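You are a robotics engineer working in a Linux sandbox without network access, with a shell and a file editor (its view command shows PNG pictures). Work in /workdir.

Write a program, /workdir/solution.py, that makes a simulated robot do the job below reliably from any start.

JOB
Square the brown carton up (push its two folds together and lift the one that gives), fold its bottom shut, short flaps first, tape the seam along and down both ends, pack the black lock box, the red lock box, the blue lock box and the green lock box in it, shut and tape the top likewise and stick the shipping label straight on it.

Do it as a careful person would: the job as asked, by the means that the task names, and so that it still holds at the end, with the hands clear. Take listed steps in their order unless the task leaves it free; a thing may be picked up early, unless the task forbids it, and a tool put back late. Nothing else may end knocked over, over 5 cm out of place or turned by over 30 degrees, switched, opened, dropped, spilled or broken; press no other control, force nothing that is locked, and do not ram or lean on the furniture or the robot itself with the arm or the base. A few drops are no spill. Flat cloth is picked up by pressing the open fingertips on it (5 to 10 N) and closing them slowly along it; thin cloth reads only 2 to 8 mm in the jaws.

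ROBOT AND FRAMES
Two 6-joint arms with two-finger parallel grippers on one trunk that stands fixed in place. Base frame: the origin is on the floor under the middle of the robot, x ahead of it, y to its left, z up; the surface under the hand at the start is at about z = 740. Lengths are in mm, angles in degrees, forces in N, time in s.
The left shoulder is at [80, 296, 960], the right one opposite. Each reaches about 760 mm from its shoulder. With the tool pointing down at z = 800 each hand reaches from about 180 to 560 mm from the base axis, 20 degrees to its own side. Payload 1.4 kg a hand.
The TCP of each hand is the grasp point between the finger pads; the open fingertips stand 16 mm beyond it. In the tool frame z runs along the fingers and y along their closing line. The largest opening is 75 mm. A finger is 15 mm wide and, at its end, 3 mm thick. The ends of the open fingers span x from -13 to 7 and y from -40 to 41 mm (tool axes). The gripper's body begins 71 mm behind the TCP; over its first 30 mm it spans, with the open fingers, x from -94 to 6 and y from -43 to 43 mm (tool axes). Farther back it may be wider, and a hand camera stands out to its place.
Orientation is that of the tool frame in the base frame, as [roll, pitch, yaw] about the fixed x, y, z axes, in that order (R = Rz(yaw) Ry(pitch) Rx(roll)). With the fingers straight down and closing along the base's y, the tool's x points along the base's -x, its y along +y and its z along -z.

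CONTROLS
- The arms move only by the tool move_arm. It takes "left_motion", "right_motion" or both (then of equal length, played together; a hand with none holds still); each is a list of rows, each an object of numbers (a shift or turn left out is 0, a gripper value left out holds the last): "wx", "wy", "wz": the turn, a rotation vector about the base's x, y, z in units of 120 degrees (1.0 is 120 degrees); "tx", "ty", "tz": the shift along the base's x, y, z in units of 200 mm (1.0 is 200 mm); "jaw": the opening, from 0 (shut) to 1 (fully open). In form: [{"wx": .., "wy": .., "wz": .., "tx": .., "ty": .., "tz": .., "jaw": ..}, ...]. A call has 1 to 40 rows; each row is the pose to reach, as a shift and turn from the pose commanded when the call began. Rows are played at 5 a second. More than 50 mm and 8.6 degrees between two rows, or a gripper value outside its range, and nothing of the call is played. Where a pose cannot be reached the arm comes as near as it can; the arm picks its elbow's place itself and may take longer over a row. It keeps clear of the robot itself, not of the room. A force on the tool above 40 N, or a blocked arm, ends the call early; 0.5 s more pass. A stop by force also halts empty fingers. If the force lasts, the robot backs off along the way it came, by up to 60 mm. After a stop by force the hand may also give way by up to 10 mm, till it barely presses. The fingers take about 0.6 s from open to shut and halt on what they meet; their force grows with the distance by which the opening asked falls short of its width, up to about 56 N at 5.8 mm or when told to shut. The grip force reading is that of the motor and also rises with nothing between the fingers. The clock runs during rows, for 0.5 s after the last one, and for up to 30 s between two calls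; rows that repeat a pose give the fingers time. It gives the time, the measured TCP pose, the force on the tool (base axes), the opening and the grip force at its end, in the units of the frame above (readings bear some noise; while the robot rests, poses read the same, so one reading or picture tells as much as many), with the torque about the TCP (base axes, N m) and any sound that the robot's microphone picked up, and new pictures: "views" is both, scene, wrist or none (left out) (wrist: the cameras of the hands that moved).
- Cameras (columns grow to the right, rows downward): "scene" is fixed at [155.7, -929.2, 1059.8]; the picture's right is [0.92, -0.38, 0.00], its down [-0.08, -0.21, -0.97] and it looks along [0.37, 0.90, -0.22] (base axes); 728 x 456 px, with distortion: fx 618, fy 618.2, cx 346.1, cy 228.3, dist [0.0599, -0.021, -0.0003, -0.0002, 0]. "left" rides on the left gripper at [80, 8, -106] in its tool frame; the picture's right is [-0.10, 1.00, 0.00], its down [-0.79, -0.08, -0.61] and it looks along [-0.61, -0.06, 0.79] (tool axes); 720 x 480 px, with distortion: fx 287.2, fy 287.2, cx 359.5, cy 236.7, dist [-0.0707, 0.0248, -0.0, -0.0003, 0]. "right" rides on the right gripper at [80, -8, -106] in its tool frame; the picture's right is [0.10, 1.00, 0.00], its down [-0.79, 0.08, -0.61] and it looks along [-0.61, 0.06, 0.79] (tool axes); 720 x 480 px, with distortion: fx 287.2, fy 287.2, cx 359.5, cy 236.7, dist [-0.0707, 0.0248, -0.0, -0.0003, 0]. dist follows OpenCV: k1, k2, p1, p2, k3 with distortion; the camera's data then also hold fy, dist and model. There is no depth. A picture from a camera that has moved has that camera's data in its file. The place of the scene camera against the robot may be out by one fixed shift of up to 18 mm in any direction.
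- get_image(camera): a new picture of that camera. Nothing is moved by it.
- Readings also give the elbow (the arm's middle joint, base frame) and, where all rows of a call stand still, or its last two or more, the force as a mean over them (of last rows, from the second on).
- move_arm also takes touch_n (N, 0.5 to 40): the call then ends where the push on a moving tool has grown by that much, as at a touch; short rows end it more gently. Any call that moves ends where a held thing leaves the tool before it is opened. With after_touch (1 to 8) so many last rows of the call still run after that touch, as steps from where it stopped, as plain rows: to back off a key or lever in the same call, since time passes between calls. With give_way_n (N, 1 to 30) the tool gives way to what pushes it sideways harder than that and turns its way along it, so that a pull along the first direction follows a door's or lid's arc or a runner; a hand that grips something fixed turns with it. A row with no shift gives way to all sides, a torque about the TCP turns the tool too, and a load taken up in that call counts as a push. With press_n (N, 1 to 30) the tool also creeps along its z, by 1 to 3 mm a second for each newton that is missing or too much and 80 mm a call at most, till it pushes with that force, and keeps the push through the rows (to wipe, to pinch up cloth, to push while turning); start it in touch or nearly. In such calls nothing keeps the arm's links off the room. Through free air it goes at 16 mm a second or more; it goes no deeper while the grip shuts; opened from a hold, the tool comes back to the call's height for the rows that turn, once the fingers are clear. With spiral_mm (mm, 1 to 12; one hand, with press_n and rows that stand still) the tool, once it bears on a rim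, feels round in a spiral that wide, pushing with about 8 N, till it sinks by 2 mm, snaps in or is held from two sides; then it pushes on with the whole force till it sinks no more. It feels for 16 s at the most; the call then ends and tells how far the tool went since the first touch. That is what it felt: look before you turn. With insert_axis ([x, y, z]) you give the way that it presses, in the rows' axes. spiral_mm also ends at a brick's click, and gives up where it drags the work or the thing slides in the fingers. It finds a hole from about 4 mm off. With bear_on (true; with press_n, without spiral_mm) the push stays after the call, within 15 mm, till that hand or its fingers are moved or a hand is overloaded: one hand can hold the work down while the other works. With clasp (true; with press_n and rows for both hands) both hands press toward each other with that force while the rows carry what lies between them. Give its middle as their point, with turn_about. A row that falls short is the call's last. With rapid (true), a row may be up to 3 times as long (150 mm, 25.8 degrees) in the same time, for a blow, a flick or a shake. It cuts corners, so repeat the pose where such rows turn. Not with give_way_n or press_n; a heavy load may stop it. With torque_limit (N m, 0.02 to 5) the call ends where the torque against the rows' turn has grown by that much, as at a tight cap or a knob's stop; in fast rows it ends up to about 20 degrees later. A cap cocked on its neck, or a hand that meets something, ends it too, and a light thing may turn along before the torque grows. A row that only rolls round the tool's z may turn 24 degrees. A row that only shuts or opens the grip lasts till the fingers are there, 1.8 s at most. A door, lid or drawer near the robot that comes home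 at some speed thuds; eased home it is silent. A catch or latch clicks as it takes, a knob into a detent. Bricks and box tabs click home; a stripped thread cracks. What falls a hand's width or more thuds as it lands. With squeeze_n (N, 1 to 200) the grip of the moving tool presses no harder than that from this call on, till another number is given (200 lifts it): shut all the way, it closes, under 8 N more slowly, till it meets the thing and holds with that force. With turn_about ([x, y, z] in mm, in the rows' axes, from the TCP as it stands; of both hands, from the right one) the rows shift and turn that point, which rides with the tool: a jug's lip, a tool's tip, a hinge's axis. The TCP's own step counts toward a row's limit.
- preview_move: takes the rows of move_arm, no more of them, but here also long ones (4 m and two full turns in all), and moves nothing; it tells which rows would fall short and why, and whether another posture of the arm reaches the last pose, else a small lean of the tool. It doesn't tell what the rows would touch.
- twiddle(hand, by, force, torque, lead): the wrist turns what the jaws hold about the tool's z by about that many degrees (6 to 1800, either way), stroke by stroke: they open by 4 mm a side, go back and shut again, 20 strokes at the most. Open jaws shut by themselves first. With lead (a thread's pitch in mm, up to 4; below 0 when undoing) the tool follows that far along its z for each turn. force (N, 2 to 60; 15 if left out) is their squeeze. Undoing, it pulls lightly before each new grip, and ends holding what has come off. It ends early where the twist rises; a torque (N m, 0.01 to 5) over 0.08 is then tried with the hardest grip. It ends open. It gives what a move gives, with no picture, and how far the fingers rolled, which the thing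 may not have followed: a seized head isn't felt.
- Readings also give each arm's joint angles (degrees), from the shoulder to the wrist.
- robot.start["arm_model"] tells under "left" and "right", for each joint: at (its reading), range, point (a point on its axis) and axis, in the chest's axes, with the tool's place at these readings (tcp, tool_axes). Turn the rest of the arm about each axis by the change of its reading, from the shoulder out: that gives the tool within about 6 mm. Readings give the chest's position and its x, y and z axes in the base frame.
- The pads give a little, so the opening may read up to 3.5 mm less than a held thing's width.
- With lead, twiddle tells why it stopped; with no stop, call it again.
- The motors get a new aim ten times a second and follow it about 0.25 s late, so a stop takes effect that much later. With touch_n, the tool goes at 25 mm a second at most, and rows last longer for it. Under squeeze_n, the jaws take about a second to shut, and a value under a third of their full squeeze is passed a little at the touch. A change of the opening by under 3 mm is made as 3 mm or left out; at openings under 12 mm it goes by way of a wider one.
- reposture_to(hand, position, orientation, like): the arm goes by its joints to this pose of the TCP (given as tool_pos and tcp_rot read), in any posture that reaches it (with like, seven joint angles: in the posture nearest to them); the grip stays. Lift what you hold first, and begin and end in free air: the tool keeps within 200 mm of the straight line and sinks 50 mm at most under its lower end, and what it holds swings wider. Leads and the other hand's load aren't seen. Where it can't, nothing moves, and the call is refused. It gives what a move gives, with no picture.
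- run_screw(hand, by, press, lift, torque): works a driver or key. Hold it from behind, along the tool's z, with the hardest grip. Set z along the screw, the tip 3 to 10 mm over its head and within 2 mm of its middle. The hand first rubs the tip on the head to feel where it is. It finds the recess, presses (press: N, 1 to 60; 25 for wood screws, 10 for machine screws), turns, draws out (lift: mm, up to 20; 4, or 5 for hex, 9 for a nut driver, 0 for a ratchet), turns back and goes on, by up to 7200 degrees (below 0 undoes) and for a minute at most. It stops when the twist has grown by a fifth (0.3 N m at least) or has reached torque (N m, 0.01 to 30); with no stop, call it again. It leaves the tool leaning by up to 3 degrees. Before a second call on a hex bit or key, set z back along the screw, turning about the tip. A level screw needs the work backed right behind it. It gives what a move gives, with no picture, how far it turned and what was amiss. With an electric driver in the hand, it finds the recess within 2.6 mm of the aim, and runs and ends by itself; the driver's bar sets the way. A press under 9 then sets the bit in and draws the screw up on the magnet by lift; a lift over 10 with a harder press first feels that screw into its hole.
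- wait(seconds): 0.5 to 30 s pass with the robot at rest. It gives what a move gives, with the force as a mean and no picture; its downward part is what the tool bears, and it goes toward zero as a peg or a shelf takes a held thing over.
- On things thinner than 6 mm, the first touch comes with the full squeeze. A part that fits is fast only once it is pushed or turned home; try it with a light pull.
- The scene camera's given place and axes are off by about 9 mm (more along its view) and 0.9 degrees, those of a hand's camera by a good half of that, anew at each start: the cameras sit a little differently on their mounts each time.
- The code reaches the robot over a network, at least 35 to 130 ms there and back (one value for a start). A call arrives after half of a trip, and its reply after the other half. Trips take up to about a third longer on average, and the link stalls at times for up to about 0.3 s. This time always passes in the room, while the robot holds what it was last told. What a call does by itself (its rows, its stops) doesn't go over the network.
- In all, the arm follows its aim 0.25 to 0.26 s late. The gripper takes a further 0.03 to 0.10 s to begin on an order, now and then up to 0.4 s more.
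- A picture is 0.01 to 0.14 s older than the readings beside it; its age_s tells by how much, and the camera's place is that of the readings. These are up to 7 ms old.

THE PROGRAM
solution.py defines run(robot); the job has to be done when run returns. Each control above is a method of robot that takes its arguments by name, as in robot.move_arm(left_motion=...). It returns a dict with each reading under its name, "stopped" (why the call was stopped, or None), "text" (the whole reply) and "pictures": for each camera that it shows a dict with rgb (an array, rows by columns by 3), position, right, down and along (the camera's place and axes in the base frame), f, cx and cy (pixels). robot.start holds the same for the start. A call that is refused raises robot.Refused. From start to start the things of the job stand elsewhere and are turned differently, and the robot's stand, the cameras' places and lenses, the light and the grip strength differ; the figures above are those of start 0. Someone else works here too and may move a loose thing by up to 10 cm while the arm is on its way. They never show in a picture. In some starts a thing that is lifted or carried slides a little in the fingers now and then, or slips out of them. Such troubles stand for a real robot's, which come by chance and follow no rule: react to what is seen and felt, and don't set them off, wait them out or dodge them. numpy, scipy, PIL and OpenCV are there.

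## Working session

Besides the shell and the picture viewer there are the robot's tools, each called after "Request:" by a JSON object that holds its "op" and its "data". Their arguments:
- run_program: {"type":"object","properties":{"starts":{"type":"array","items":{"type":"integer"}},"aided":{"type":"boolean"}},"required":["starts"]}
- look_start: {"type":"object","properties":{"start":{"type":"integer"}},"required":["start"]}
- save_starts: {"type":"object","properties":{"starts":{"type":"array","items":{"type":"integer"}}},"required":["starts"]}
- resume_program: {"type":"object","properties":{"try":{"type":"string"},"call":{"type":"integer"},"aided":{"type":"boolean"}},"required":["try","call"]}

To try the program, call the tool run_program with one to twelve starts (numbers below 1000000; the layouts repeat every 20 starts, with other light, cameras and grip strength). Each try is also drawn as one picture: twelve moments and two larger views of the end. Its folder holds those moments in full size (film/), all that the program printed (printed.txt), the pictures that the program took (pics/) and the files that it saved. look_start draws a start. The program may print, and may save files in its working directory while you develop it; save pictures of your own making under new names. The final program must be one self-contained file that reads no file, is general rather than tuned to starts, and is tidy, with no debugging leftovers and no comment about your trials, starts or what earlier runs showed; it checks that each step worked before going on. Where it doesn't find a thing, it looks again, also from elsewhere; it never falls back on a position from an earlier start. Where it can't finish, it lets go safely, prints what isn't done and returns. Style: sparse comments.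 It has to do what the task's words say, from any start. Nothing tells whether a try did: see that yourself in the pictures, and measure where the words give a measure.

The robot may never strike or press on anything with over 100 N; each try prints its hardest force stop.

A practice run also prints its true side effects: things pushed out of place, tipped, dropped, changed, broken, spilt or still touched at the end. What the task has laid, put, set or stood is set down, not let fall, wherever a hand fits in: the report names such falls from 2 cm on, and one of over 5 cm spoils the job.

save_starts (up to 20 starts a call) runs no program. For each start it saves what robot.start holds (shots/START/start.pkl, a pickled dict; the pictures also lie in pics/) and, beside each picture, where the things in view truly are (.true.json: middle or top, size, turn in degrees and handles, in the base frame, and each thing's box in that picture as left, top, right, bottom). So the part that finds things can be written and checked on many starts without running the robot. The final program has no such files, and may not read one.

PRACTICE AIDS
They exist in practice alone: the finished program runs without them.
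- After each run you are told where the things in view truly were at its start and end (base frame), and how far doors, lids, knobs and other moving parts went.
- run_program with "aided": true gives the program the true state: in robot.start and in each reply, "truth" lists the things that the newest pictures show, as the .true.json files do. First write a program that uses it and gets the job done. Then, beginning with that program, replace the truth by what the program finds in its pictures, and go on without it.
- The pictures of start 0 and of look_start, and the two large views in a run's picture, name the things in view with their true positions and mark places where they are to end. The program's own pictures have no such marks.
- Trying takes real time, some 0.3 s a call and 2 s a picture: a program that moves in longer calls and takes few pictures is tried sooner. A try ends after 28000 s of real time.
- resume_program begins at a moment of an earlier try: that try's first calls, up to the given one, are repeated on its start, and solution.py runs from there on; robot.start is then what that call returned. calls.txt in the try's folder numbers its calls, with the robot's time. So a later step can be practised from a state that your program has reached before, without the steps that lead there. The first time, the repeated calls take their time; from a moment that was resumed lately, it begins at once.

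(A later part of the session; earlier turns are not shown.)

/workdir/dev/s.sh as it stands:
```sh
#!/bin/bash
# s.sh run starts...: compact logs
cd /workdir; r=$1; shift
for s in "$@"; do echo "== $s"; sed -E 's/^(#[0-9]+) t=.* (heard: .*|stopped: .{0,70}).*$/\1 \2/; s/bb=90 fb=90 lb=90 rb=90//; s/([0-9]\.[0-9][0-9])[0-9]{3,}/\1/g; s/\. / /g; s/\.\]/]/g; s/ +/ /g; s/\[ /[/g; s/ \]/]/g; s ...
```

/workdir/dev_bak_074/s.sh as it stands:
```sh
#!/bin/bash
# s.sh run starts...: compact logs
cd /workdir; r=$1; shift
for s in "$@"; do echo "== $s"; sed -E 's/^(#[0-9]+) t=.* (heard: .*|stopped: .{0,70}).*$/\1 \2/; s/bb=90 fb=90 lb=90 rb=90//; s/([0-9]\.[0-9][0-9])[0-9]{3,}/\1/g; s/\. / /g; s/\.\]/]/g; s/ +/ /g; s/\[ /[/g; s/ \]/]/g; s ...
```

Request:
{"op": "run_program", "data": {"starts": [0,3,5,8,11,13,14,19], "aided": true}}

```text
start 0: the program ran to its end; ended at 425 s after 178 calls; force stops 0; side effects: none; picture: runs/082_start0/film.png
truly, at the start (base frame, mm): brown carton middle [415.0, -91.0, 742.0], turned -110.0 degrees; black lock box middle [336.0, 121.0, 758.0], turned -149.0 degrees; brown carton inside top [378.0, -78.0, 818.0], turned -110.0 degrees; red lock box middle [314.0, 288.0, 758.0], turned 158.0 degrees; blue lock box middle [522.0, 112.0, 758.0], turned 165.0 degrees; green lock box middle [478.0, 234.0, 758.0], turned -9.0 degrees; shipping label middle [679.0, 115.0, 815.0], turned -83.0 degrees; brown carton front bottom flap middle [336.0, -63.0, 742.0], turned to 0.0 degrees (shut 90.0, open 0.0); brown carton left bottom flap middle [352.0, -31.0, 748.0], turned to 0.0 degrees (shut 90.0, open 0.0); brown carton back bottom flap middle [286.0, -204.0, 751.0], turned to 0.0 degrees (shut 90.0, open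 0.0); brown carton left wall middle [427.0, -58.0, 748.0], turned to 2.0 degrees (shut 90.0, open 0.0); brown carton back wall middle [365.0, -232.0, 751.0], turned to 178.0 degrees (shut 90.0, open 0.0); brown carton right bottom flap middle [278.0, -239.0, 744.0], turned to -0.0 degrees (shut 90.0, open 0.0); brown carton right wall middle [353.0, -266.0, 744.0], turned to 2.0 degrees (shut 90.0, open 0.0); brown carton left top flap middle [502.0, -85.0, 748.0], turned to 0.0 degrees (shut 90.0, open 0.0); brown carton front top flap middle [494.0, -120.0, 742.0], turned to 0.0 degrees (shut 90.0, open 0.0)
truly, at the end (base frame, mm): brown carton middle [370.0, -168.0, 861.0], turned -48.0 degrees; black lock box middle [336.0, 121.0, 758.0], turned -149.0 degrees; brown carton inside top [427.0, -117.0, 901.0], turned -48.0 degrees; red lock box middle [314.0, 288.0, 758.0], turned 158.0 degrees; blue lock box middle [522.0, 112.0, 758.0], turned 165.0 degrees; green lock box middle [478.0, 234.0, 758.0], turned -9.0 degrees; shipping label middle [679.0, 115.0, 815.0], turned -83.0 degrees; brown carton left bottom flap middle [379.0, -62.0, 903.0], turned to 90.0 degrees (shut 90.0, open 0.0); brown carton front bottom flap middle [399.0, -143.0, 907.0], turned to 90.3 degrees (shut 90.0, open 0.0); brown carton left wall middle [353.0, -34.0, 861.0], turned to 89.8 degrees (shut 90.0, open 0.0); brown carton back bottom flap middle [457.0, -92.0, 907.0], turned to 90.3 degrees (shut 90.0, open 0.0); brown carton right bottom flap middle [477.0, -172.0, 903.0], turned to 90.0 degrees (shut 90.0, open 0.0); brown carton back wall middle [485.0, -66.0, 861.0], turned to 90.2 degrees (shut 90.0, open 0.0); brown carton left top flap middle [353.0, -34.0, 782.0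], turned to -0.0 degrees (shut 90.0, open 0.0); brown carton right wall middle [502.0, -201.0, 861.0], turned to 89.8 degrees (shut 90.0, open 0.0); brown carton front top flap middle [370.0, -168.0, 778.0], turned to 0.4 degrees (shut 90.0, open 0.0)
truly, parts that move: brown carton front bottom flap turns from 90 (shut) to 0 (open) degrees: 0 at the start, -2.3 to 90.3 on the way, 90.3 at the end; brown carton left bottom flap turns from 90 (shut) to 0 (open) degrees: 0 at the start, 0 to 121.8 on the way, 90 at the end; brown carton back bottom flap turns from 90 (shut) to 0 (open) degrees: 0 at the start, -12.9 to 90.3 on the way, 90.3 at the end; brown carton left wall turns from 90 (shut) to 0 (open) degrees: 2 at the start, 2 to 135 on the way, 89.8 at the end; brown carton back wall turns from 90 (shut) to 0 (open) degrees: 178 at the start, 45 to 178 on the way, 90.2 at the end; brown carton right bottom flap turns from 90 (shut) to 0 (open) degrees: -0 at the start, -0 to 123.7 on the way, 90 at the end; brown carton right wall turns from 90 (shut) to 0 (open) degrees: 2 at the start, 2 to 135 on the way, 89.8 at the end; brown carton left top flap turns from 90 (shut) to 0 (open) degrees: 0 at the start, 0 to 0 on the way, -0 at the end

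start 3: the program ran to its end; ended at 405 s after 141 calls; force stops 0; side effects: none; picture: runs/082_start3/film.png
truly, at the start (base frame, mm): brown carton middle [449.0, -12.0, 742.0], turned -90.0 degrees; black lock box middle [455.0, 172.0, 758.0], turned 76.0 degrees; brown carton inside top [410.0, -12.0, 818.0], turned -90.0 degrees; red lock box middle [367.0, 295.0, 758.0], turned 22.0 degrees; blue lock box middle [587.0, 175.0, 758.0], turned -74.0 degrees; green lock box middle [517.0, 300.0, 758.0], turned -6.0 degrees; shipping label middle [691.0, 159.0, 815.0], turned -93.0 degrees; brown carton front bottom flap middle [366.0, -11.0, 742.0], turned to 0.0 degrees (shut 90.0, open 0.0); brown carton left bottom flap middle [370.0, 24.0, 748.0], turned to 0.0 degrees (shut 90.0, open 0.0); brown carton back bottom flap middle [365.0, -161.0, 751.0], turned to 0.0 degrees (shut 90.0, open 0.0); brown carton left wall middle [450.0, 23.0, 748.0], turned to 2.0 degrees (shut 90.0, open 0.0); brown carton right bottom flap middle [368.0, -196.0, 744.0], turned to -0.0 degrees (shut 90.0, open 0.0); brown carton back wall middle [449.0, -162.0, 751.0], turned to 178.0 degrees (shut 90.0, open 0.0); brown carton right wall middle [448.0, -197.0, 744.0], turned to 2.0 degrees (shut 90.0, open 0.0); brown carton left top flap middle [530.0, 23.0, 748.0], turned to 0.0 degrees (shut 90.0, open 0.0); brown carton front top flap middle [533.0, -12.0, 742.0], turned to 0.0 degrees (shut 90.0, open 0.0)
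truly, at the end (base frame, mm): brown carton middle [360.0, -138.0, 861.0], turned -5.0 degrees; red lock box middle [367.0, 295.0, 758.0], turned 22.0 degrees; blue lock box middle [588.0, 178.0, 758.0], turned -75.0 degrees; green lock box middle [517.0, 300.0, 758.0], turned -6.0 degrees; shipping label middle [691.0, 159.0, 815.0], turned -93.0 degrees; brown carton front bottom flap middle [360.0, -138.0, 945.0], turned to 0.2 degrees (shut 90.0, open 0.0); brown carton left bottom flap middle [289.0, -61.0, 941.0], turned to 0.0 degrees (shut 90.0, open 0.0); brown carton left wall middle [289.0, -61.0, 861.0], turned to 63.2 degrees (shut 90.0, open 0.0); brown carton front top flap middle [360.0, -137.0, 778.0], turned to 0.8 degrees (shut 90.0, open 0.0); brown carton left top flap middle [289.0, -62.0, 782.0], turned to 1.1 degrees (shut 90.0, open 0.0); blue tape gun middle [503.0, -442.0, 769.0], turned 60.0 degrees; brown carton right bottom flap middle [511.0, -84.0, 941.0], turned to -0.0 degrees (shut 90.0, open 0.0); brown carton back bottom flap middle [440.0, -7.0, 945.0], turned to -0.4 degrees (shut 90.0, open 0.0); brown carton right wall middle [511.0, -84.0, 861.0], turned to 63.2 degrees (shut 90.0, open 0.0); brown carton back wall middle [440.0, -7.0, 861.0], turned to 116.8 degrees (shut 90.0, open 0.0); brown carton right top flap middle [511.0, -84.0, 782.0], turned to 0.5 degrees (shut 90.0, open 0.0)
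truly, parts that move: brown carton front bottom flap turns from 90 (shut) to 0 (open) degrees: 0 at the start, -0.1 to 0.6 on the way, 0.2 at the end; brown carton left bottom flap turns from 90 (shut) to 0 (open) degrees: 0 at the start, 0 to 0 on the way, 0 at the end; brown carton back bottom flap turns from 90 (shut) to 0 (open) degrees: 0 at the start, -14.2 to 0 on the way, -0.4 at the end; brown carton left wall turns from 90 (shut) to 0 (open) degrees: 2 at the start, 2 to 134.7 on the way, 63.2 at the end; brown carton right bottom flap turns from 90 (shut) to 0 (open) degrees: -0 at the start, -0 to -0 on the way, -0 at the end; brown carton back wall turns from 90 (shut) to 0 (open) degrees: 178 at the start, 45.3 to 178 on the way, 116.8 at the end; brown carton right wall turns from 90 (shut) to 0 (open) degrees: 2 at the start, 2 to 134.7 on the way, 63.2 at the end; brown carton left top flap turns from 90 (shut) to 0 (open) degrees: 0 at the start, 0 to 1.3 on the way, 1.1 at the end

start 5: the program ran to its end; ended at 377 s after 133 calls; force stops 0; side effects: none; picture: runs/082_start5/film.png
truly, at the start (base frame, mm): brown carton middle [379.0, -85.0, 742.0], turned -77.0 degrees; black lock box middle [487.0, 115.0, 758.0], turned 34.0 degrees; brown carton inside top [341.0, -94.0, 818.0], turned -77.0 degrees; red lock box middle [404.0, 296.0, 758.0], turned -128.0 degrees; blue lock box middle [698.0, 78.0, 758.0], turned -35.0 degrees; green lock box middle [550.0, 336.0, 758.0], turned -113.0 degrees; shipping label middle [682.0, 259.0, 815.0], turned -101.0 degrees; brown carton left bottom flap middle [294.0, -69.0, 748.0], turned to 0.0 degrees (shut 90.0, open 0.0); brown carton front bottom flap middle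 [297.0, -104.0, 742.0], turned to 0.0 degrees (shut 90.0, open 0.0); brown carton left wall middle [371.0, -51.0, 748.0], turned to 2.0 degrees (shut 90.0, open 0.0); brown carton left top flap middle [449.0, -33.0, 748.0], turned to 0.0 degrees (shut 90.0, open 0.0); brown carton front top flap middle [461.0, -67.0, 742.0], turned to 0.0 degrees (shut 90.0, open 0.0); brown carton back bottom flap middle [331.0, -250.0, 751.0], turned to 0.0 degrees (shut 90.0, open 0.0); brown carton back wall middle [412.0, -231.0, 751.0], turned to 178.0 degrees (shut 90.0, open 0.0); brown carton right bottom flap middle [342.0, -283.0, 744.0], turned to -0.0 degrees (shut 90.0, open 0.0); brown carton right wall middle [420.0, -266.0, 744.0], turned to 2.0 degrees (shut 90.0, open 0.0)
truly, at the end (base frame, mm): brown carton middle [371.0, -177.0, 861.0], turned -52.0 degrees; black lock box middle [487.0, 118.0, 758.0], turned 33.0 degrees; brown carton inside top [432.0, -130.0, 901.0], turned -52.0 degrees; red lock box middle [404.0, 296.0, 758.0], turned -128.0 degrees; blue lock box middle [698.0, 78.0, 758.0], turned -35.0 degrees; green lock box middle [550.0, 336.0, 758.0], turned -113.0 degrees; brown carton front bottom flap middle [371.0, -177.0, 945.0], turned to 0.1 degrees (shut 90.0, open 0.0); brown carton right bottom flap middle [501.0, -219.0, 941.0], turned to -0.0 degrees (shut 90.0, open 0.0); brown carton front top flap middle [372.0, -176.0, 778.0], turned to 1.4 degrees (shut 90.0, open 0.0); brown carton right wall middle [502.0, -219.0, 861.0], turned to 88.8 degrees (shut 90.0, open 0.0); brown carton left bottom flap middle [364.0, -43.0, 941.0], turned to 0.0 degrees (shut 90.0, open 0.0); brown carton left wall middle [364.0, -43.0, 861.0],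 turned to 88.8 degrees (shut 90.0, open 0.0); brown carton right top flap middle [501.0, -219.0, 782.0], turned to -0.0 degrees (shut 90.0, open 0.0); brown carton back bottom flap middle [495.0, -85.0, 945.0], turned to -0.3 degrees (shut 90.0, open 0.0); brown carton left top flap middle [364.0, -43.0, 782.0], turned to 0.0 degrees (shut 90.0, open 0.0); brown carton back wall middle [495.0, -85.0, 861.0], turned to 91.2 degrees (shut 90.0, open 0.0)
truly, parts that move: brown carton left bottom flap turns from 90 (shut) to 0 (open) degrees: 0 at the start, 0 to 0 on the way, 0 at the end; brown carton front bottom flap turns from 90 (shut) to 0 (open) degrees: 0 at the start, 0 to 0.5 on the way, 0.1 at the end; brown carton left wall turns from 90 (shut) to 0 (open) degrees: 2 at the start, 2 to 91.9 on the way, 88.8 at the end; brown carton left top flap turns from 90 (shut) to 0 (open) degrees: 0 at the start, 0 to 0 on the way, 0 at the end; brown carton front top flap turns from 90 (shut) to 0 (open) degrees: 0 at the start, 0 to 1.4 on the way, 1.4 at the end; brown carton back bottom flap turns from 90 (shut) to 0 (open) degrees: 0 at the start, -14.5 to 0 on the way, -0.3 at the end; brown carton back wall turns from 90 (shut) to 0 (open) degrees: 178 at the start, 45 to 178 on the way, 91.2 at the end; brown carton right bottom flap turns from 90 (shut) to 0 (open) degrees: -0 at the start, -0 to -0 on the way, -0 at the end

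start 8: the program ran to its end; ended at 209 s after 82 calls; force stops 0; side effects: ct gun is still touched; picture: runs/082_start8/film.png
truly, at the start (base frame, mm): brown carton middle [354.0, -147.0, 742.0], turned -62.0 degrees; black lock box middle [311.0, 46.0, 758.0], turned -171.0 degrees; brown carton inside top [319.0, -166.0, 818.0], turned -62.0 degrees; red lock box middle [310.0, 198.0, 758.0], turned 73.0 degrees; blue lock box middle [492.0, 44.0, 758.0], turned -3.0 degrees; green lock box middle [535.0, 201.0, 758.0], turned 133.0 degrees; shipping label middle [624.0, 54.0, 815.0], turned -89.0 degrees; brown carton left wall middle [337.0, -116.0, 748.0], turned to 2.0 degrees (shut 90.0, open 0.0); brown carton left bottom flap middle [267.0, -154.0, 748.0], turned to 0.0 degrees (shut 90.0, open 0.0); brown carton left top flap middle [407.0, -78.0, 748.0], turned to 0.0 degrees (shut 90.0, open 0.0); brown carton front bottom flap middle [280.0, -187.0, 742.0], turned to 0.0 degrees (shut 90.0, open 0.0); brown carton front top flap middle [428.0, -107.0, 742.0], turned to 0.0 degrees (shut 90.0, open 0.0); brown carton back wall middle [425.0, -279.0, 751.0], turned to 178.0 degrees (shut 90.0, open 0.0); brown carton back bottom flap middle [351.0, -319.0, 751.0], turned to 0.0 degrees (shut 90.0, open 0.0); brown carton back top flap middle [499.0, -239.0, 751.0], turned to 0.0 degrees (shut 90.0, open 0.0); brown carton right wall middle [442.0, -310.0, 744.0], turned to 2.0 degrees (shut 90.0, open 0.0)
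truly, at the end (base frame, mm): brown carton middle [437.0, -119.0, 742.0], turned -66.0 degrees; black lock box middle [311.0, 46.0, 758.0], turned -171.0 degrees; brown carton inside top [401.0, -135.0, 818.0], turned -66.0 degrees; red lock box middle [310.0, 198.0, 758.0], turned 73.0 degrees; blue lock box middle [408.0, 167.0, 758.0], turned -101.0 degrees; green lock box middle [535.0, 201.0, 758.0], turned 133.0 degrees; shipping label middle [624.0, 54.0, 815.0], turned -89.0 degrees; blue tape gun middle [424.0, -559.0, 801.0], turned 40.0 degrees; brown carton right bottom flap middle [438.0, -320.0, 744.0], turned to -0.0 degrees (shut 90.0, open 0.0); brown carton back bottom flap middle [420.0, -290.0, 751.0], turned to 0.0 degrees (shut 90.0, open 0.0); brown carton back wall middle [497.0, -256.0, 751.0], turned to 178.0 degrees (shut 90.0, open 0.0); brown carton back top flap middle [574.0, -223.0, 751.0], turned to 0.0 degrees (shut 90.0, open 0.0); carton leaflet middle [759.0, -339.0, 873.0], turned -87.0 degrees
truly, parts that move: brown carton left wall turns from 90 (shut) to 0 (open) degrees: 2 at the start, 2 to 2 on the way, 2 at the end; brown carton left bottom flap turns from 90 (shut) to 0 (open) degrees: 0 at the start, 0 to 0 on the way, 0 at the end; brown carton left top flap turns from 90 (shut) to 0 (open) degrees: 0 at the start, 0 to 0 on the way, 0 at the end; brown carton front bottom flap turns from 90 (shut) to 0 (open) degrees: 0 at the start, 0 to 0 on the way, 0 at the end; brown carton front top flap turns from 90 (shut) to 0 (open) degrees: 0 at the start, 0 to 0 on the way, 0 at the end; brown carton back wall turns from 90 (shut) to 0 (open) degrees: 178 at the start, 178 to 178 on the way, 178 at the end; brown carton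 back bottom flap turns from 90 (shut) to 0 (open) degrees: 0 at the start, 0 to 0 on the way, 0 at the end; brown carton back top flap turns from 90 (shut) to 0 (open) degrees: 0 at the start, 0 to 0 on the way, 0 at the end

start 11: the program ran to its end; ended at 712 s after 250 calls; force stops 0; side effects: none; picture: runs/082_start11/film.png
truly, at the start (base frame, mm): brown carton middle [377.0, -212.0, 742.0], turned -144.0 degrees; black lock box middle [431.0, 20.0, 758.0], turned 5.0 degrees; brown carton inside top [354.0, -181.0, 818.0], turned -144.0 degrees; red lock box middle [532.0, 108.0, 758.0], turned -102.0 degrees; blue lock box middle [521.0, -86.0, 758.0], turned -52.0 degrees; green lock box middle [702.0, 43.0, 758.0], turned 33.0 degrees; shipping label middle [709.0, -85.0, 815.0], turned -144.0 degrees; brown carton left bottom flap middle [358.0, -127.0, 748.0], turned to 0.0 degrees (shut 90.0, open 0.0); brown carton front bottom flap middle [327.0, -145.0, 742.0], turned to 0.0 degrees (shut 90.0, open 0.0); brown carton left wall middle [405.0, -192.0, 748.0], turned to 2.0 degrees (shut 90.0, open 0.0); brown carton back bottom flap middle [207.0, -234.0, 751.0], turned to 0.0 degrees (shut 90.0, open 0.0); brown carton back wall middle [256.0, -301.0, 751.0], turned to 178.0 degrees (shut 90.0, open 0.0); brown carton left top flap middle [453.0, -256.0, 748.0], turned to 0.0 degrees (shut 90.0, open 0.0); brown carton front top flap middle [427.0, -280.0, 742.0], turned to 0.0 degrees (shut 90.0, open 0.0); brown carton back top flap middle [306.0, -369.0, 751.0], turned to 0.0 degrees (shut 90.0, open 0.0); carton leaflet middle [544.0, -434.0, 873.0], turned -153.0 degrees
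truly, at the end (base frame, mm): brown carton middle [481.0, -84.0, 861.0], turned 129.0 degrees; black lock box middle [666.0, 151.0, 758.0], turned 42.0 degrees; brown carton inside top [422.0, -132.0, 901.0], turned 129.0 degrees; red lock box middle [505.0, 142.0, 758.0], turned -21.0 degrees; blue lock box middle [573.0, 240.0, 758.0], turned -1.0 degrees; green lock box middle [702.0, 43.0, 758.0], turned 33.0 degrees; shipping label middle [711.0, -85.0, 815.0], turned -145.0 degrees; brown carton back bottom flap middle [343.0, -152.0, 945.0], turned to -1.0 degrees (shut 90.0, open 0.0); brown carton back wall middle [343.0, -152.0, 861.0], turned to 103.3 degrees (shut 90.0, open 0.0); brown carton left bottom flap middle [482.0, -205.0, 941.0], turned to 0.1 degrees (shut 90.0, open 0.0); brown carton back top flap middle [343.0, -152.0, 778.0], turned to -0.0 degrees (shut 90.0, open 0.0); brown carton left wall middle [482.0, -205.0, 861.0], turned to 76.7 degrees (shut 90.0, open 0.0); brown carton right bottom flap middle [342.0, -30.0, 941.0], turned to -1.3 degrees (shut 90.0, open 0.0); brown carton right wall middle [342.0, -31.0, 861.0], turned to 76.7 degrees (shut 90.0, open 0.0); brown carton left top flap middle [479.0, -198.0, 782.0], turned to 12.3 degrees (shut 90.0, open 0.0); brown carton front bottom flap middle [481.0, -84.0, 945.0], turned to 0.8 degrees (shut 90.0, open 0.0)
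truly, parts that move: brown carton left bottom flap turns from 90 (shut) to 0 (open) degrees: 0 at the start, -0.3 to 0.5 on the way, 0.1 at the end; brown carton front bottom flap turns from 90 (shut) to 0 (open) degrees: 0 at the start, -0.2 to 3.1 on the way, 0.8 at the end; brown carton left wall turns from 90 (shut) to 0 (open) degrees: 2 at the start, 2 to 124.9 on the way, 76.7 at the end; brown carton back bottom flap turns from 90 (shut) to 0 (open) degrees: 0 at the start, -14.8 to 3.3 on the way, -1 at the end; brown carton back wall turns from 90 (shut) to 0 (open) degrees: 178 at the start, 55.1 to 178 on the way, 103.3 at the end; brown carton left top flap turns from 90 (shut) to 0 (open) degrees: 0 at the start, -0.2 to 12.5 on the way, 12.3 at the end; brown carton front top flap turns from 90 (shut) to 0 (open) degrees: 0 at the start, 0 to 0.5 on the way, 0 at the end; brown carton back top flap turns from 90 (shut) to 0 (open) degrees: 0 at the start, -12.6 to 0.2 on the way, -0 at the end

start 13: the program ran to its end; ended at 1002 s after 180 calls; force stops 0; side effects: none; picture: runs/082_start13/film.png
truly, at the start (base frame, mm): black lock box middle [527.0, 198.0, 758.0], turned -124.0 degrees; brown carton inside top [432.0, -125.0, 818.0], turned -104.0 degrees; red lock box middle [322.0, 85.0, 758.0], turned 173.0 degrees; blue lock box middle [528.0, 54.0, 758.0], turned 11.0 degrees; green lock box middle [340.0, 259.0, 758.0], turned -106.0 degrees; shipping label middle [650.0, 90.0, 815.0], turned -87.0 degrees; brown carton left bottom flap middle [401.0, -82.0, 748.0], turned to 0.0 degrees (shut 90.0, open 0.0); brown carton front bottom flap middle [389.0, -115.0, 742.0], turned to 0.0 degrees (shut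 90.0, open 0.0); brown carton back bottom flap middle [353.0, -260.0, 751.0], turned to 0.0 degrees (shut 90.0, open 0.0); brown carton left wall middle [479.0, -101.0, 748.0], turned to 2.0 degrees (shut 90.0, open 0.0); brown carton right bottom flap middle [349.0, -295.0, 744.0], turned to -0.0 degrees (shut 90.0, open 0.0); brown carton back wall middle [435.0, -280.0, 751.0], turned to 178.0 degrees (shut 90.0, open 0.0); brown carton right wall middle [426.0, -315.0, 744.0], turned to 2.0 degrees (shut 90.0, open 0.0); brown carton left top flap middle [556.0, -120.0, 748.0], turned to 0.0 degrees (shut 90.0, open 0.0); brown carton front top flap middle [552.0, -155.0, 742.0], turned to 0.0 degrees (shut 90.0, open 0.0); brown carton back top flap middle [516.0, -300.0, 751.0], turned to 0.0 degrees (shut 90.0, open 0.0)
truly, at the end (base frame, mm): brown carton middle [340.0, -141.0, 861.0], turned -51.0 degrees; brown carton inside top [400.0, -93.0, 901.0], turned -51.0 degrees; red lock box middle [322.0, 85.0, 758.0], turned 173.0 degrees; blue lock box middle [432.0, 263.0, 758.0], turned 80.0 degrees; green lock box middle [340.0, 259.0, 758.0], turned -106.0 degrees; shipping label middle [650.0, 90.0, 815.0], turned -87.0 degrees; brown carton front bottom flap middle [340.0, -141.0, 945.0], turned to 0.0 degrees (shut 90.0, open 0.0); brown carton right bottom flap middle [470.0, -181.0, 941.0], turned to -0.0 degrees (shut 90.0, open 0.0); brown carton front top flap middle [341.0, -140.0, 778.0], turned to 1.5 degrees (shut 90.0, open 0.0); brown carton right wall middle [471.0, -181.0, 861.0], turned to 89.6 degrees (shut 90.0, open 0.0); brown carton left bottom flap middle [331.0, -6.0, 941.0], turned to 0.3 degrees (shut 90.0, open 0.0); brown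 carton right top flap middle [470.0, -181.0, 782.0], turned to 0.0 degrees (shut 90.0, open 0.0); blue tape gun middle [558.0, -356.0, 802.0], turned 161.0 degrees; brown carton left wall middle [331.0, -5.0, 861.0], turned to 89.6 degrees (shut 90.0, open 0.0); brown carton back bottom flap middle [461.0, -45.0, 945.0], turned to -0.2 degrees (shut 90.0, open 0.0); brown carton back wall middle [461.0, -46.0, 861.0], turned to 90.4 degrees (shut 90.0, open 0.0)
truly, parts that move: brown carton left bottom flap turns from 90 (shut) to 0 (open) degrees: 0 at the start, 0 to 0.5 on the way, 0.3 at the end; brown carton front bottom flap turns from 90 (shut) to 0 (open) degrees: 0 at the start, -0.4 to 0.4 on the way, 0 at the end; brown carton back bottom flap turns from 90 (shut) to 0 (open) degrees: 0 at the start, -12.8 to 0 on the way, -0.2 at the end; brown carton left wall turns from 90 (shut) to 0 (open) degrees: 2 at the start, 2 to 134.7 on the way, 89.6 at the end; brown carton right bottom flap turns from 90 (shut) to 0 (open) degrees: -0 at the start, -0 to -0 on the way, -0 at the end; brown carton back wall turns from 90 (shut) to 0 (open) degrees: 178 at the start, 45.3 to 178 on the way, 90.4 at the end; brown carton right wall turns from 90 (shut) to 0 (open) degrees: 2 at the start, 2 to 134.7 on the way, 89.6 at the end; brown carton left top flap turns from 90 (shut) to 0 (open) degrees: 0 at the start, 0 to 1.3 on the way, 1.3 at the end

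start 14: the program ran to its end; ended at 461 s after 132 calls; force stops 0; side effects: none; picture: runs/082_start14/film.png
truly, at the start (base frame, mm): brown carton middle [326.0, -115.0, 742.0], turned -80.0 degrees; black lock box middle [311.0, 66.0, 758.0], turned 10.0 degrees; brown carton inside top [287.0, -121.0, 818.0], turned -80.0 degrees; red lock box middle [326.0, 274.0, 758.0], turned 41.0 degrees; blue lock box middle [462.0, 65.0, 758.0], turned -7.0 degrees; green lock box middle [477.0, 172.0, 758.0], turned -21.0 degrees; shipping label middle [651.0, 146.0, 815.0], turned -67.0 degrees; brown carton left wall middle [320.0, -80.0, 748.0], turned to 2.0 degrees (shut 90.0, open 0.0); brown carton left bottom flap middle [241.0, -94.0, 748.0], turned to 0.0 degrees (shut 90.0, open 0.0); brown carton left top flap middle [399.0, -66.0, 748.0], turned to 0.0 degrees (shut 90.0, open 0.0); brown carton front bottom flap middle [243.0, -129.0, 742.0], turned to 0.0 degrees (shut 90.0, open 0.0); brown carton front top flap middle [408.0, -100.0, 742.0], turned to 0.0 degrees (shut 90.0, open 0.0); brown carton back wall middle [351.0, -262.0, 751.0], turned to 178.0 degrees (shut 90.0, open 0.0); brown carton back bottom flap middle [269.0, -277.0, 751.0], turned to 0.0 degrees (shut 90.0, open 0.0); brown carton back top flap middle [434.0, -248.0, 751.0], turned to 0.0 degrees (shut 90.0, open 0.0); brown carton right wall middle [357.0, -297.0, 744.0], turned to 2.0 degrees (shut 90.0, open 0.0)
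truly, at the end (base frame, mm): brown carton middle [348.0, -179.0, 861.0], turned -51.0 degrees; black lock box middle [311.0, 66.0, 758.0], turned 10.0 degrees; brown carton inside top [407.0, -131.0, 901.0], turned -51.0 degrees; red lock box middle [326.0, 274.0, 758.0], turned 41.0 degrees; blue lock box middle [462.0, 318.0, 758.0], turned -60.0 degrees; green lock box middle [477.0, 172.0, 758.0], turned -21.0 degrees; shipping label middle [651.0, 146.0, 815.0], turned -67.0 degrees; brown carton front bottom flap middle [348.0, -179.0, 945.0], turned to 0.2 degrees (shut 90.0, open 0.0); brown carton right bottom flap middle [478.0, -218.0, 941.0], turned to -0.0 degrees (shut 90.0, open 0.0); brown carton front top flap middle [348.0, -179.0, 778.0], turned to 1.4 degrees (shut 90.0, open 0.0); brown carton right wall middle [478.0, -218.0, 861.0], turned to 89.7 degrees (shut 90.0, open 0.0); brown carton left bottom flap middle [338.0, -45.0, 941.0], turned to 1.3 degrees (shut 90.0, open 0.0); brown carton left wall middle [337.0, -44.0, 861.0], turned to 89.7 degrees (shut 90.0, open 0.0); brown carton right top flap middle [478.0, -218.0, 782.0], turned to -0.0 degrees (shut 90.0, open 0.0); brown carton back bottom flap middle [468.0, -83.0, 945.0], turned to -0.5 degrees (shut 90.0, open 0.0); brown carton back wall middle [468.0, -83.0, 861.0], turned to 90.3 degrees (shut 90.0, open 0.0)
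truly, parts that move: brown carton left wall turns from 90 (shut) to 0 (open) degrees: 2 at the start, 2 to 91.6 on the way, 89.7 at the end; brown carton left bottom flap turns from 90 (shut) to 0 (open) degrees: 0 at the start, 0 to 2.8 on the way, 1.3 at the end; brown carton left top flap turns from 90 (shut) to 0 (open) degrees: 0 at the start, 0 to 0 on the way, 0 at the end; brown carton front bottom flap turns from 90 (shut) to 0 (open) degrees: 0 at the start, 0 to 0.3 on the way, 0.2 at the end; brown carton front top flap turns from 90 (shut) to 0 (open) degrees: 0 at the start, 0 to 1.4 on the way, 1.4 at the end; brown carton back wall turns from 90 (shut) to 0 (open) degrees: 178 at the start, 45.1 to 178 on the way, 90.3 at the end; brown carton back bottom flap turns from 90 (shut) to 0 (open) degrees: 0 at the start, -14.6 to 0 on the way, -0.5 at the end; brown carton back top flap turns from 90 (shut) to 0 (open) degrees: 0 at the start, 0 to 0.2 on the way, 0.2 at the end

start 19: the program ran to its end; ended at 752 s after 258 calls; force stops 0; side effects: none; picture: runs/082_start19/film.png
truly, at the start (base frame, mm): brown carton middle [327.0, -166.0, 742.0], turned -119.0 degrees; black lock box middle [467.0, -10.0, 758.0], turned -30.0 degrees; brown carton inside top [292.0, -146.0, 818.0], turned -119.0 degrees; red lock box middle [578.0, 158.0, 758.0], turned -157.0 degrees; blue lock box middle [649.0, 34.0, 758.0], turned -91.0 degrees; green lock box middle [581.0, -233.0, 758.0], turned 19.0 degrees; shipping label middle [676.0, -105.0, 815.0], turned -145.0 degrees; brown carton left wall middle [344.0, -135.0, 748.0], turned to 2.0 degrees (shut 90.0, open 0.0); brown carton back wall middle [254.0, -297.0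, 751.0], turned to 178.0 degrees (shut 90.0, open 0.0); brown carton front top flap middle [400.0, -207.0, 742.0], turned to 0.0 degrees (shut 90.0, open 0.0); brown carton left top flap middle [414.0, -174.0, 748.0], turned to 0.0 degrees (shut 90.0, open 0.0); brown carton back top flap middle [327.0, -337.0, 751.0], turned to 0.0 degrees (shut 90.0, open 0.0); brown carton front bottom flap middle [254.0, -125.0, 742.0], turned to 0.0 degrees (shut 90.0, open 0.0); brown carton left bottom flap middle [274.0, -96.0, 748.0], turned to 0.0 degrees (shut 90.0, open 0.0); brown carton back bottom flap middle [181.0, -256.0, 751.0], turned to 0.0 degrees (shut 90.0, open 0.0); carton leaflet middle [537.0, -563.0, 873.0], turned -145.0 degrees
truly, at the end (base frame, mm): brown carton middle [415.0, 9.0, 861.0], turned 166.0 degrees; black lock box middle [457.0, 116.0, 758.0], turned -80.0 degrees; brown carton inside top [397.0, -65.0, 901.0], turned 166.0 degrees; red lock box middle [578.0, 158.0, 758.0], turned -157.0 degrees; blue lock box middle [649.0, 34.0, 758.0], turned -91.0 degrees; green lock box middle [510.0, -386.0, 758.0], turned 40.0 degrees; shipping label middle [678.0, -104.0, 815.0], turned -145.0 degrees; brown carton back bottom flap middle [291.0, -80.0, 945.0], turned to -1.1 degrees (shut 90.0, open 0.0); brown carton back wall middle [291.0, -79.0, 861.0], turned to 131.8 degrees (shut 90.0, open 0.0); brown carton right bottom flap middle [245.0, -7.0, 941.0], turned to -0.4 degrees (shut 90.0, open 0.0); brown carton back top flap middle [291.0, -79.0, 778.0], turned to 1.0 degrees (shut 90.0, open 0.0); blue tape gun middle [98.0, -545.0, 769.0], turned -20.0 degrees; brown carton right wall middle [245.0, -8.0, 861.0], turned to 48.2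 degrees (shut 90.0, open 0.0); brown carton left bottom flap middle [461.0, -63.0, 941.0], turned to 0.1 degrees (shut 90.0, open 0.0); brown carton front bottom flap middle [416.0, 12.0, 945.0], turned to -4.8 degrees (shut 90.0, open 0.0); brown carton left wall middle [461.0, -63.0, 861.0], turned to 48.2 degrees (shut 90.0, open 0.0)
truly, parts that move: brown carton left wall turns from 90 (shut) to 0 (open) degrees: 2 at the start, 2 to 129.6 on the way, 48.2 at the end; brown carton back wall turns from 90 (shut) to 0 (open) degrees: 178 at the start, 49.4 to 178 on the way, 131.8 at the end; brown carton front top flap turns from 90 (shut) to 0 (open) degrees: 0 at the start, -2.3 to 1.3 on the way, 0.2 at the end; brown carton left top flap turns from 90 (shut) to 0 (open) degrees: 0 at the start, 0 to 1.3 on the way, 0.9 at the end; brown carton back top flap turns from 90 (shut) to 0 (open) degrees: 0 at the start, -5.2 to 1.1 on the way, 1 at the end; brown carton front bottom flap turns from 90 (shut) to 0 (open) degrees: 0 at the start, -9.4 to 4.1 on the way, -4.8 at the end; brown carton left bottom flap turns from 90 (shut) to 0 (open) degrees: 0 at the start, 0 to 10.6 on the way, 0.1 at the end; brown carton back bottom flap turns from 90 (shut) to 0 (open) degrees: 0 at the start, -14 to 0.3 on the way, -1.1 at the end
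```

```bash
cd /workdir; G="DROP|landed|Trouble|RECOV|sealed|stopped|DONE|Not done|Error|FAILED|nudge|flip|move gun|found.* gun|MOVED.*carton" W=200 T=34 dev/s.sh 082 0 3 5 8
```

```text
== 0
DONE 44 149.1
move gun [460 -440 60] -70 0 0 30.0
 found 45 gun [469.7 -415 15] [(0.8, 538)] err [0.4 1.9 0.2] 
 found 54 gun [459.7 -436 60.2] [(0.98, 1165)] err [-1.9 2 0.3] 
 found 55 gun [459.7 -436 60.2] [(0.89, 604)] err [-1.9 2 0.3] 
DROP 0.28 [485.9 -484 885] [478.5 -448 842.6]
landed {'name': 'gun', 'centre': [517.0, -476.0, 769.0], 'size': [307.0, 125.0, 58.0], 'yaw': 101.0, 'tilt': 0, 'foot_top_z': [740.0, 798.0], 'handles': [[551.0, -564.0, 769.0]]}
 found 70 gun [524.9 -475.1 101] [(0.17, 184), (1.0, 979), (0.67, 612), (0.77, 611), (0.52, 612)] err [-2.2 -0.2 -0.9] 
nudge gun [524.9 -475.1 101] 17 [(11.52, 'right', array([394.7, -469.4, 118.3]))]
 found 73 gun [522.2 -475.5 101.4] [(0.98, 1083)] err [-5 -0.5 -0.5] 
 found 78 gun [434.9 -494.8 135.9] [(0.12, 135), (1.0, 751), (0.86, 638), (0.58, 638), (0.55, 637)] err [-2.5 -2.4 -1] 
move gun [460 -440 60] -50 -20 180 28.0
 found 79 gun [434.9 -494.8 135.9] [(0.98, 707)] err [-2.5 -2.4 -1] 
 found 88 gun [459.5 -436.5 60.5] [(0.98, 1164)] err [-2.1 1.5 -0.4] 
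 found 131 gun [459.5 -436.5 60.5] [(0.88, 624)] err [-2.1 1.5 -0.4] 
 found 177 gun [457.8 -428 66.1] [(0.98, 1164)] err [-1.7 2 0.3] 
sealed 1 True
DONE 178 425.5
== 3
DONE 44 149.7
move gun [520 -420 60] -70 0 0 30.0
 found 45 gun [498.7 -385.1 1.9] [(0.89, 690)] err [1 3.2 0.8] 
 found 54 gun [522.7 -415.9 59.8] [(0.92, 1087)] err [-1.1 3.4 -0.4] 
 found 55 gun [522.7 -415.9 59.8] [(0.9, 707)] err [-1.1 3.4 -0.4] 
DROP 0.75 [563 -400.2 1019.1] [570.8 -400.6 963.6]
landed {'name': 'gun', 'centre': [633.0, -273.0, 792.0], 'size': [307.0, 125.0, 58.0], 'yaw': 172.0, 'tilt': 50, 'foot_top_z': [684.0, 900.0], 'handles': [[727.0, -274.0, 777.0]]}
 found 70 gun [562.4 -272.7 43] [(0.0, 0), (0.49, 583), (0.7, 586), (0.23, 268), (0.23, 249)] err [-58.9 -30.7 -124.2] 
move gun [520 -420 60] -70 0 0 30.0
 found 73 gun [619.4 -243.4 167.1] [(0.52, 584), (0.97, 959), (0.62, 577), (0.55, 586), (0.51, 587)] err [-2 -1.5 -0] 
nudge gun [619.4 -243.4 167.1] 7 [(-33.92, 'right', array([561.4, -360.2, -175.6]))]
 found 74 gun [619.4 -243.4 167.1] [(0.94, 778)] err [-2 -1.5 -0] 
 found 78 gun [600.9 -337 -158.9] [(0.14, 142), (0.95, 1084), (0.89, 631), (0.59, 632), (0.64, 631)] err [-0.7 -4.9 -0] 
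nudge gun [600.9 -337 -158.9] 15 [(-22.45, 'right', array([559.1, -283.5, -178.7]))]
 found 79 gun [600.9 -337 -158.9] [(0.91, 948)] err [-0.7 -4.9 -0] 
 found 83 gun [579.9 -287.5 -173.3] [(0.92, 744)] err [-1.6 -2.4 1.6] 
nudge gun [579.9 -287.5 -173.3] 15 [(-18.25, 'right', array([564.4, -416.9, -156]))]
 found 84 gun [579.9 -287.5 -173.3] [(0.91, 798)] err [-1.6 -2.4 1.6] 
 found 88 gun [564.4 -408.2 -147] [(0.54, 631), (0.91, 1057), (0.53, 576), (0.9, 575), (0.65, 564)] err [-0.4 -5.1 -0.2] 
move gun [500 -440 60] -50 -20 180 27.25
 found 89 gun [564.4 -408.2 -147] [(0.9, 704)] err [-0.4 -5.1 -0.2] 
 found 98 gun [502.7 -439.8 59.7] [(0.88, 1046)] err [-2.2 1.5 -0.4] 
Trouble with folding and taping the bottom: the carton has left the fingertips
Trouble with folding and taping the bottom: no room to fold the short flaps
Trouble with folding and taping the bottom: no room to fold the short flaps
Trouble with folding and taping the bottom: no room to fold the short flaps
Trouble with folding and taping the bottom: no room to fold the short flaps
Not done: folding and taping the bottom, turning it over, packing the boxes, folding and taping the top, labelling, putting the tape gun back, clearing the hands
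== 5
DONE 54 174.3
move gun [540 -420 50] -66 15 0 28.01
 found 55 gun [573.3 -458.9 32.2] [(0.72, 664)] err [-0.8 4.1 0.7] 
 found 64 gun [540.2 -424.1 51.1] [(0.96, 1116)] err [0.4 3.2 0.6] 
 found 65 gun [540.2 -424.1 51.1] [(0.92, 659)] err [0.4 3.2 0.6] 
DROP 0.31 [541.9 -465.5 902.7] [539.7 -428.7 860.4]
landed {'name': 'gun', 'centre': [630.0, -511.0, 769.0], 'size': [307.0, 125.0, 58.0], 'yaw': 111.0, 'tilt': 0, 'foot_top_z': [740.0, 798.0], 'handles': [[680.0, -592.0, 769.0]]}
 found 80 gun [634.7 -512.4 111.9] [(0.06, 72), (1.0, 814), (1.0, 423), (0.47, 422), (0.49, 434)] err [-1.8 -1.9 0.4] 
nudge gun [634.7 -512.4 111.9] 12 [(-64.45, 'right', array([668.2, -392.1, 75.4]))]
 found 82 gun [634.7 -512.4 111.9] [(0.7, 758)] err [-1.8 -1.9 0.4] 
 found 86 gun [679.5 -401.3 91] [(0.64, 745), (0.88, 997), (0.5, 461), (0.5, 456), (0.37, 439)] err [-0.1 2.8 0.5] 
nudge gun [679.5 -401.3 91] 6 [(-70.28, 'right', array([716.1, -339.5, 70.1]))]
 found 87 gun [679.5 -401.3 91] [(0.64, 655)] err [-0.1 2.8 0.5] 
 found 91 gun [723.1 -342.7 86.1] [(0.98, 1162)] err [-1 3 -0.4] 
nudge gun [723.1 -342.7 86.1] 2 [(-78.75, 'right', array([741.9, -312.1, 75.6]))]
 found 93 gun [723.6 -343.3 85.8] [(0.98, 1163)] err [-0.5 2.4 -0.7] 
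 found 98 gun [740.8 -310.8 82.2] [(0.91, 1080)] err [1.9 4.8 -0.2] 
nudge gun [740.8 -310.8 82.2] 0 []
Trouble with folding and taping the bottom: the tape gun cannot be moved
nudge gun [740.8 -310.8 82.2] 0 []
Trouble with folding and taping the bottom: the tape gun cannot be moved
nudge gun [740.8 -310.8 82.2] 0 []
Trouble with folding and taping the bottom: the tape gun cannot be moved
nudge gun [740.8 -310.8 82.2] 0 []
Trouble with folding and taping the bottom: the tape gun cannot be moved
nudge gun [740.8 -310.8 82.2] 0 []
Trouble with folding and taping the bottom: the tape gun cannot be moved
Not done: folding and taping the bottom, turning it over, packing the boxes, folding and taping the top, labelling, putting the tape gun back, clearing the hands
== 8
Trouble with squaring the carton up: no free way for the left hand to [296 -160 832]
Trouble with squaring the carton up: no free way for the left hand to [296 -160 832]
Trouble with squaring the carton up: no free way for the left hand to [296 -160 832]
Trouble with squaring the carton up: no free way for the left hand to [296 -160 832]
Trouble with squaring the carton up: no free way for the left hand to [296 -160 832]
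Not done: squaring the carton up, standing it on end, folding and taping the bottom, turning it over, packing the boxes, folding and taping the top, labelling, putting the tape gun back, clearing the 
move gun [420 -560 40] -70 0 0 30.0
 found 69 gun [440.7 -546.2 4.1] [(0.84, 570)] err [1.5 4.2 0.2] 
 found 78 gun [422.8 -557 40.5] [(0.98, 1158)] err [-0.4 3.5 -0.4] 
 found 79 gun [422.8 -557 40.5] [(0.89, 722)] err [-0.4 3.5 -0.4] 
TypeError: 'NoneType' object is not subscriptable
```

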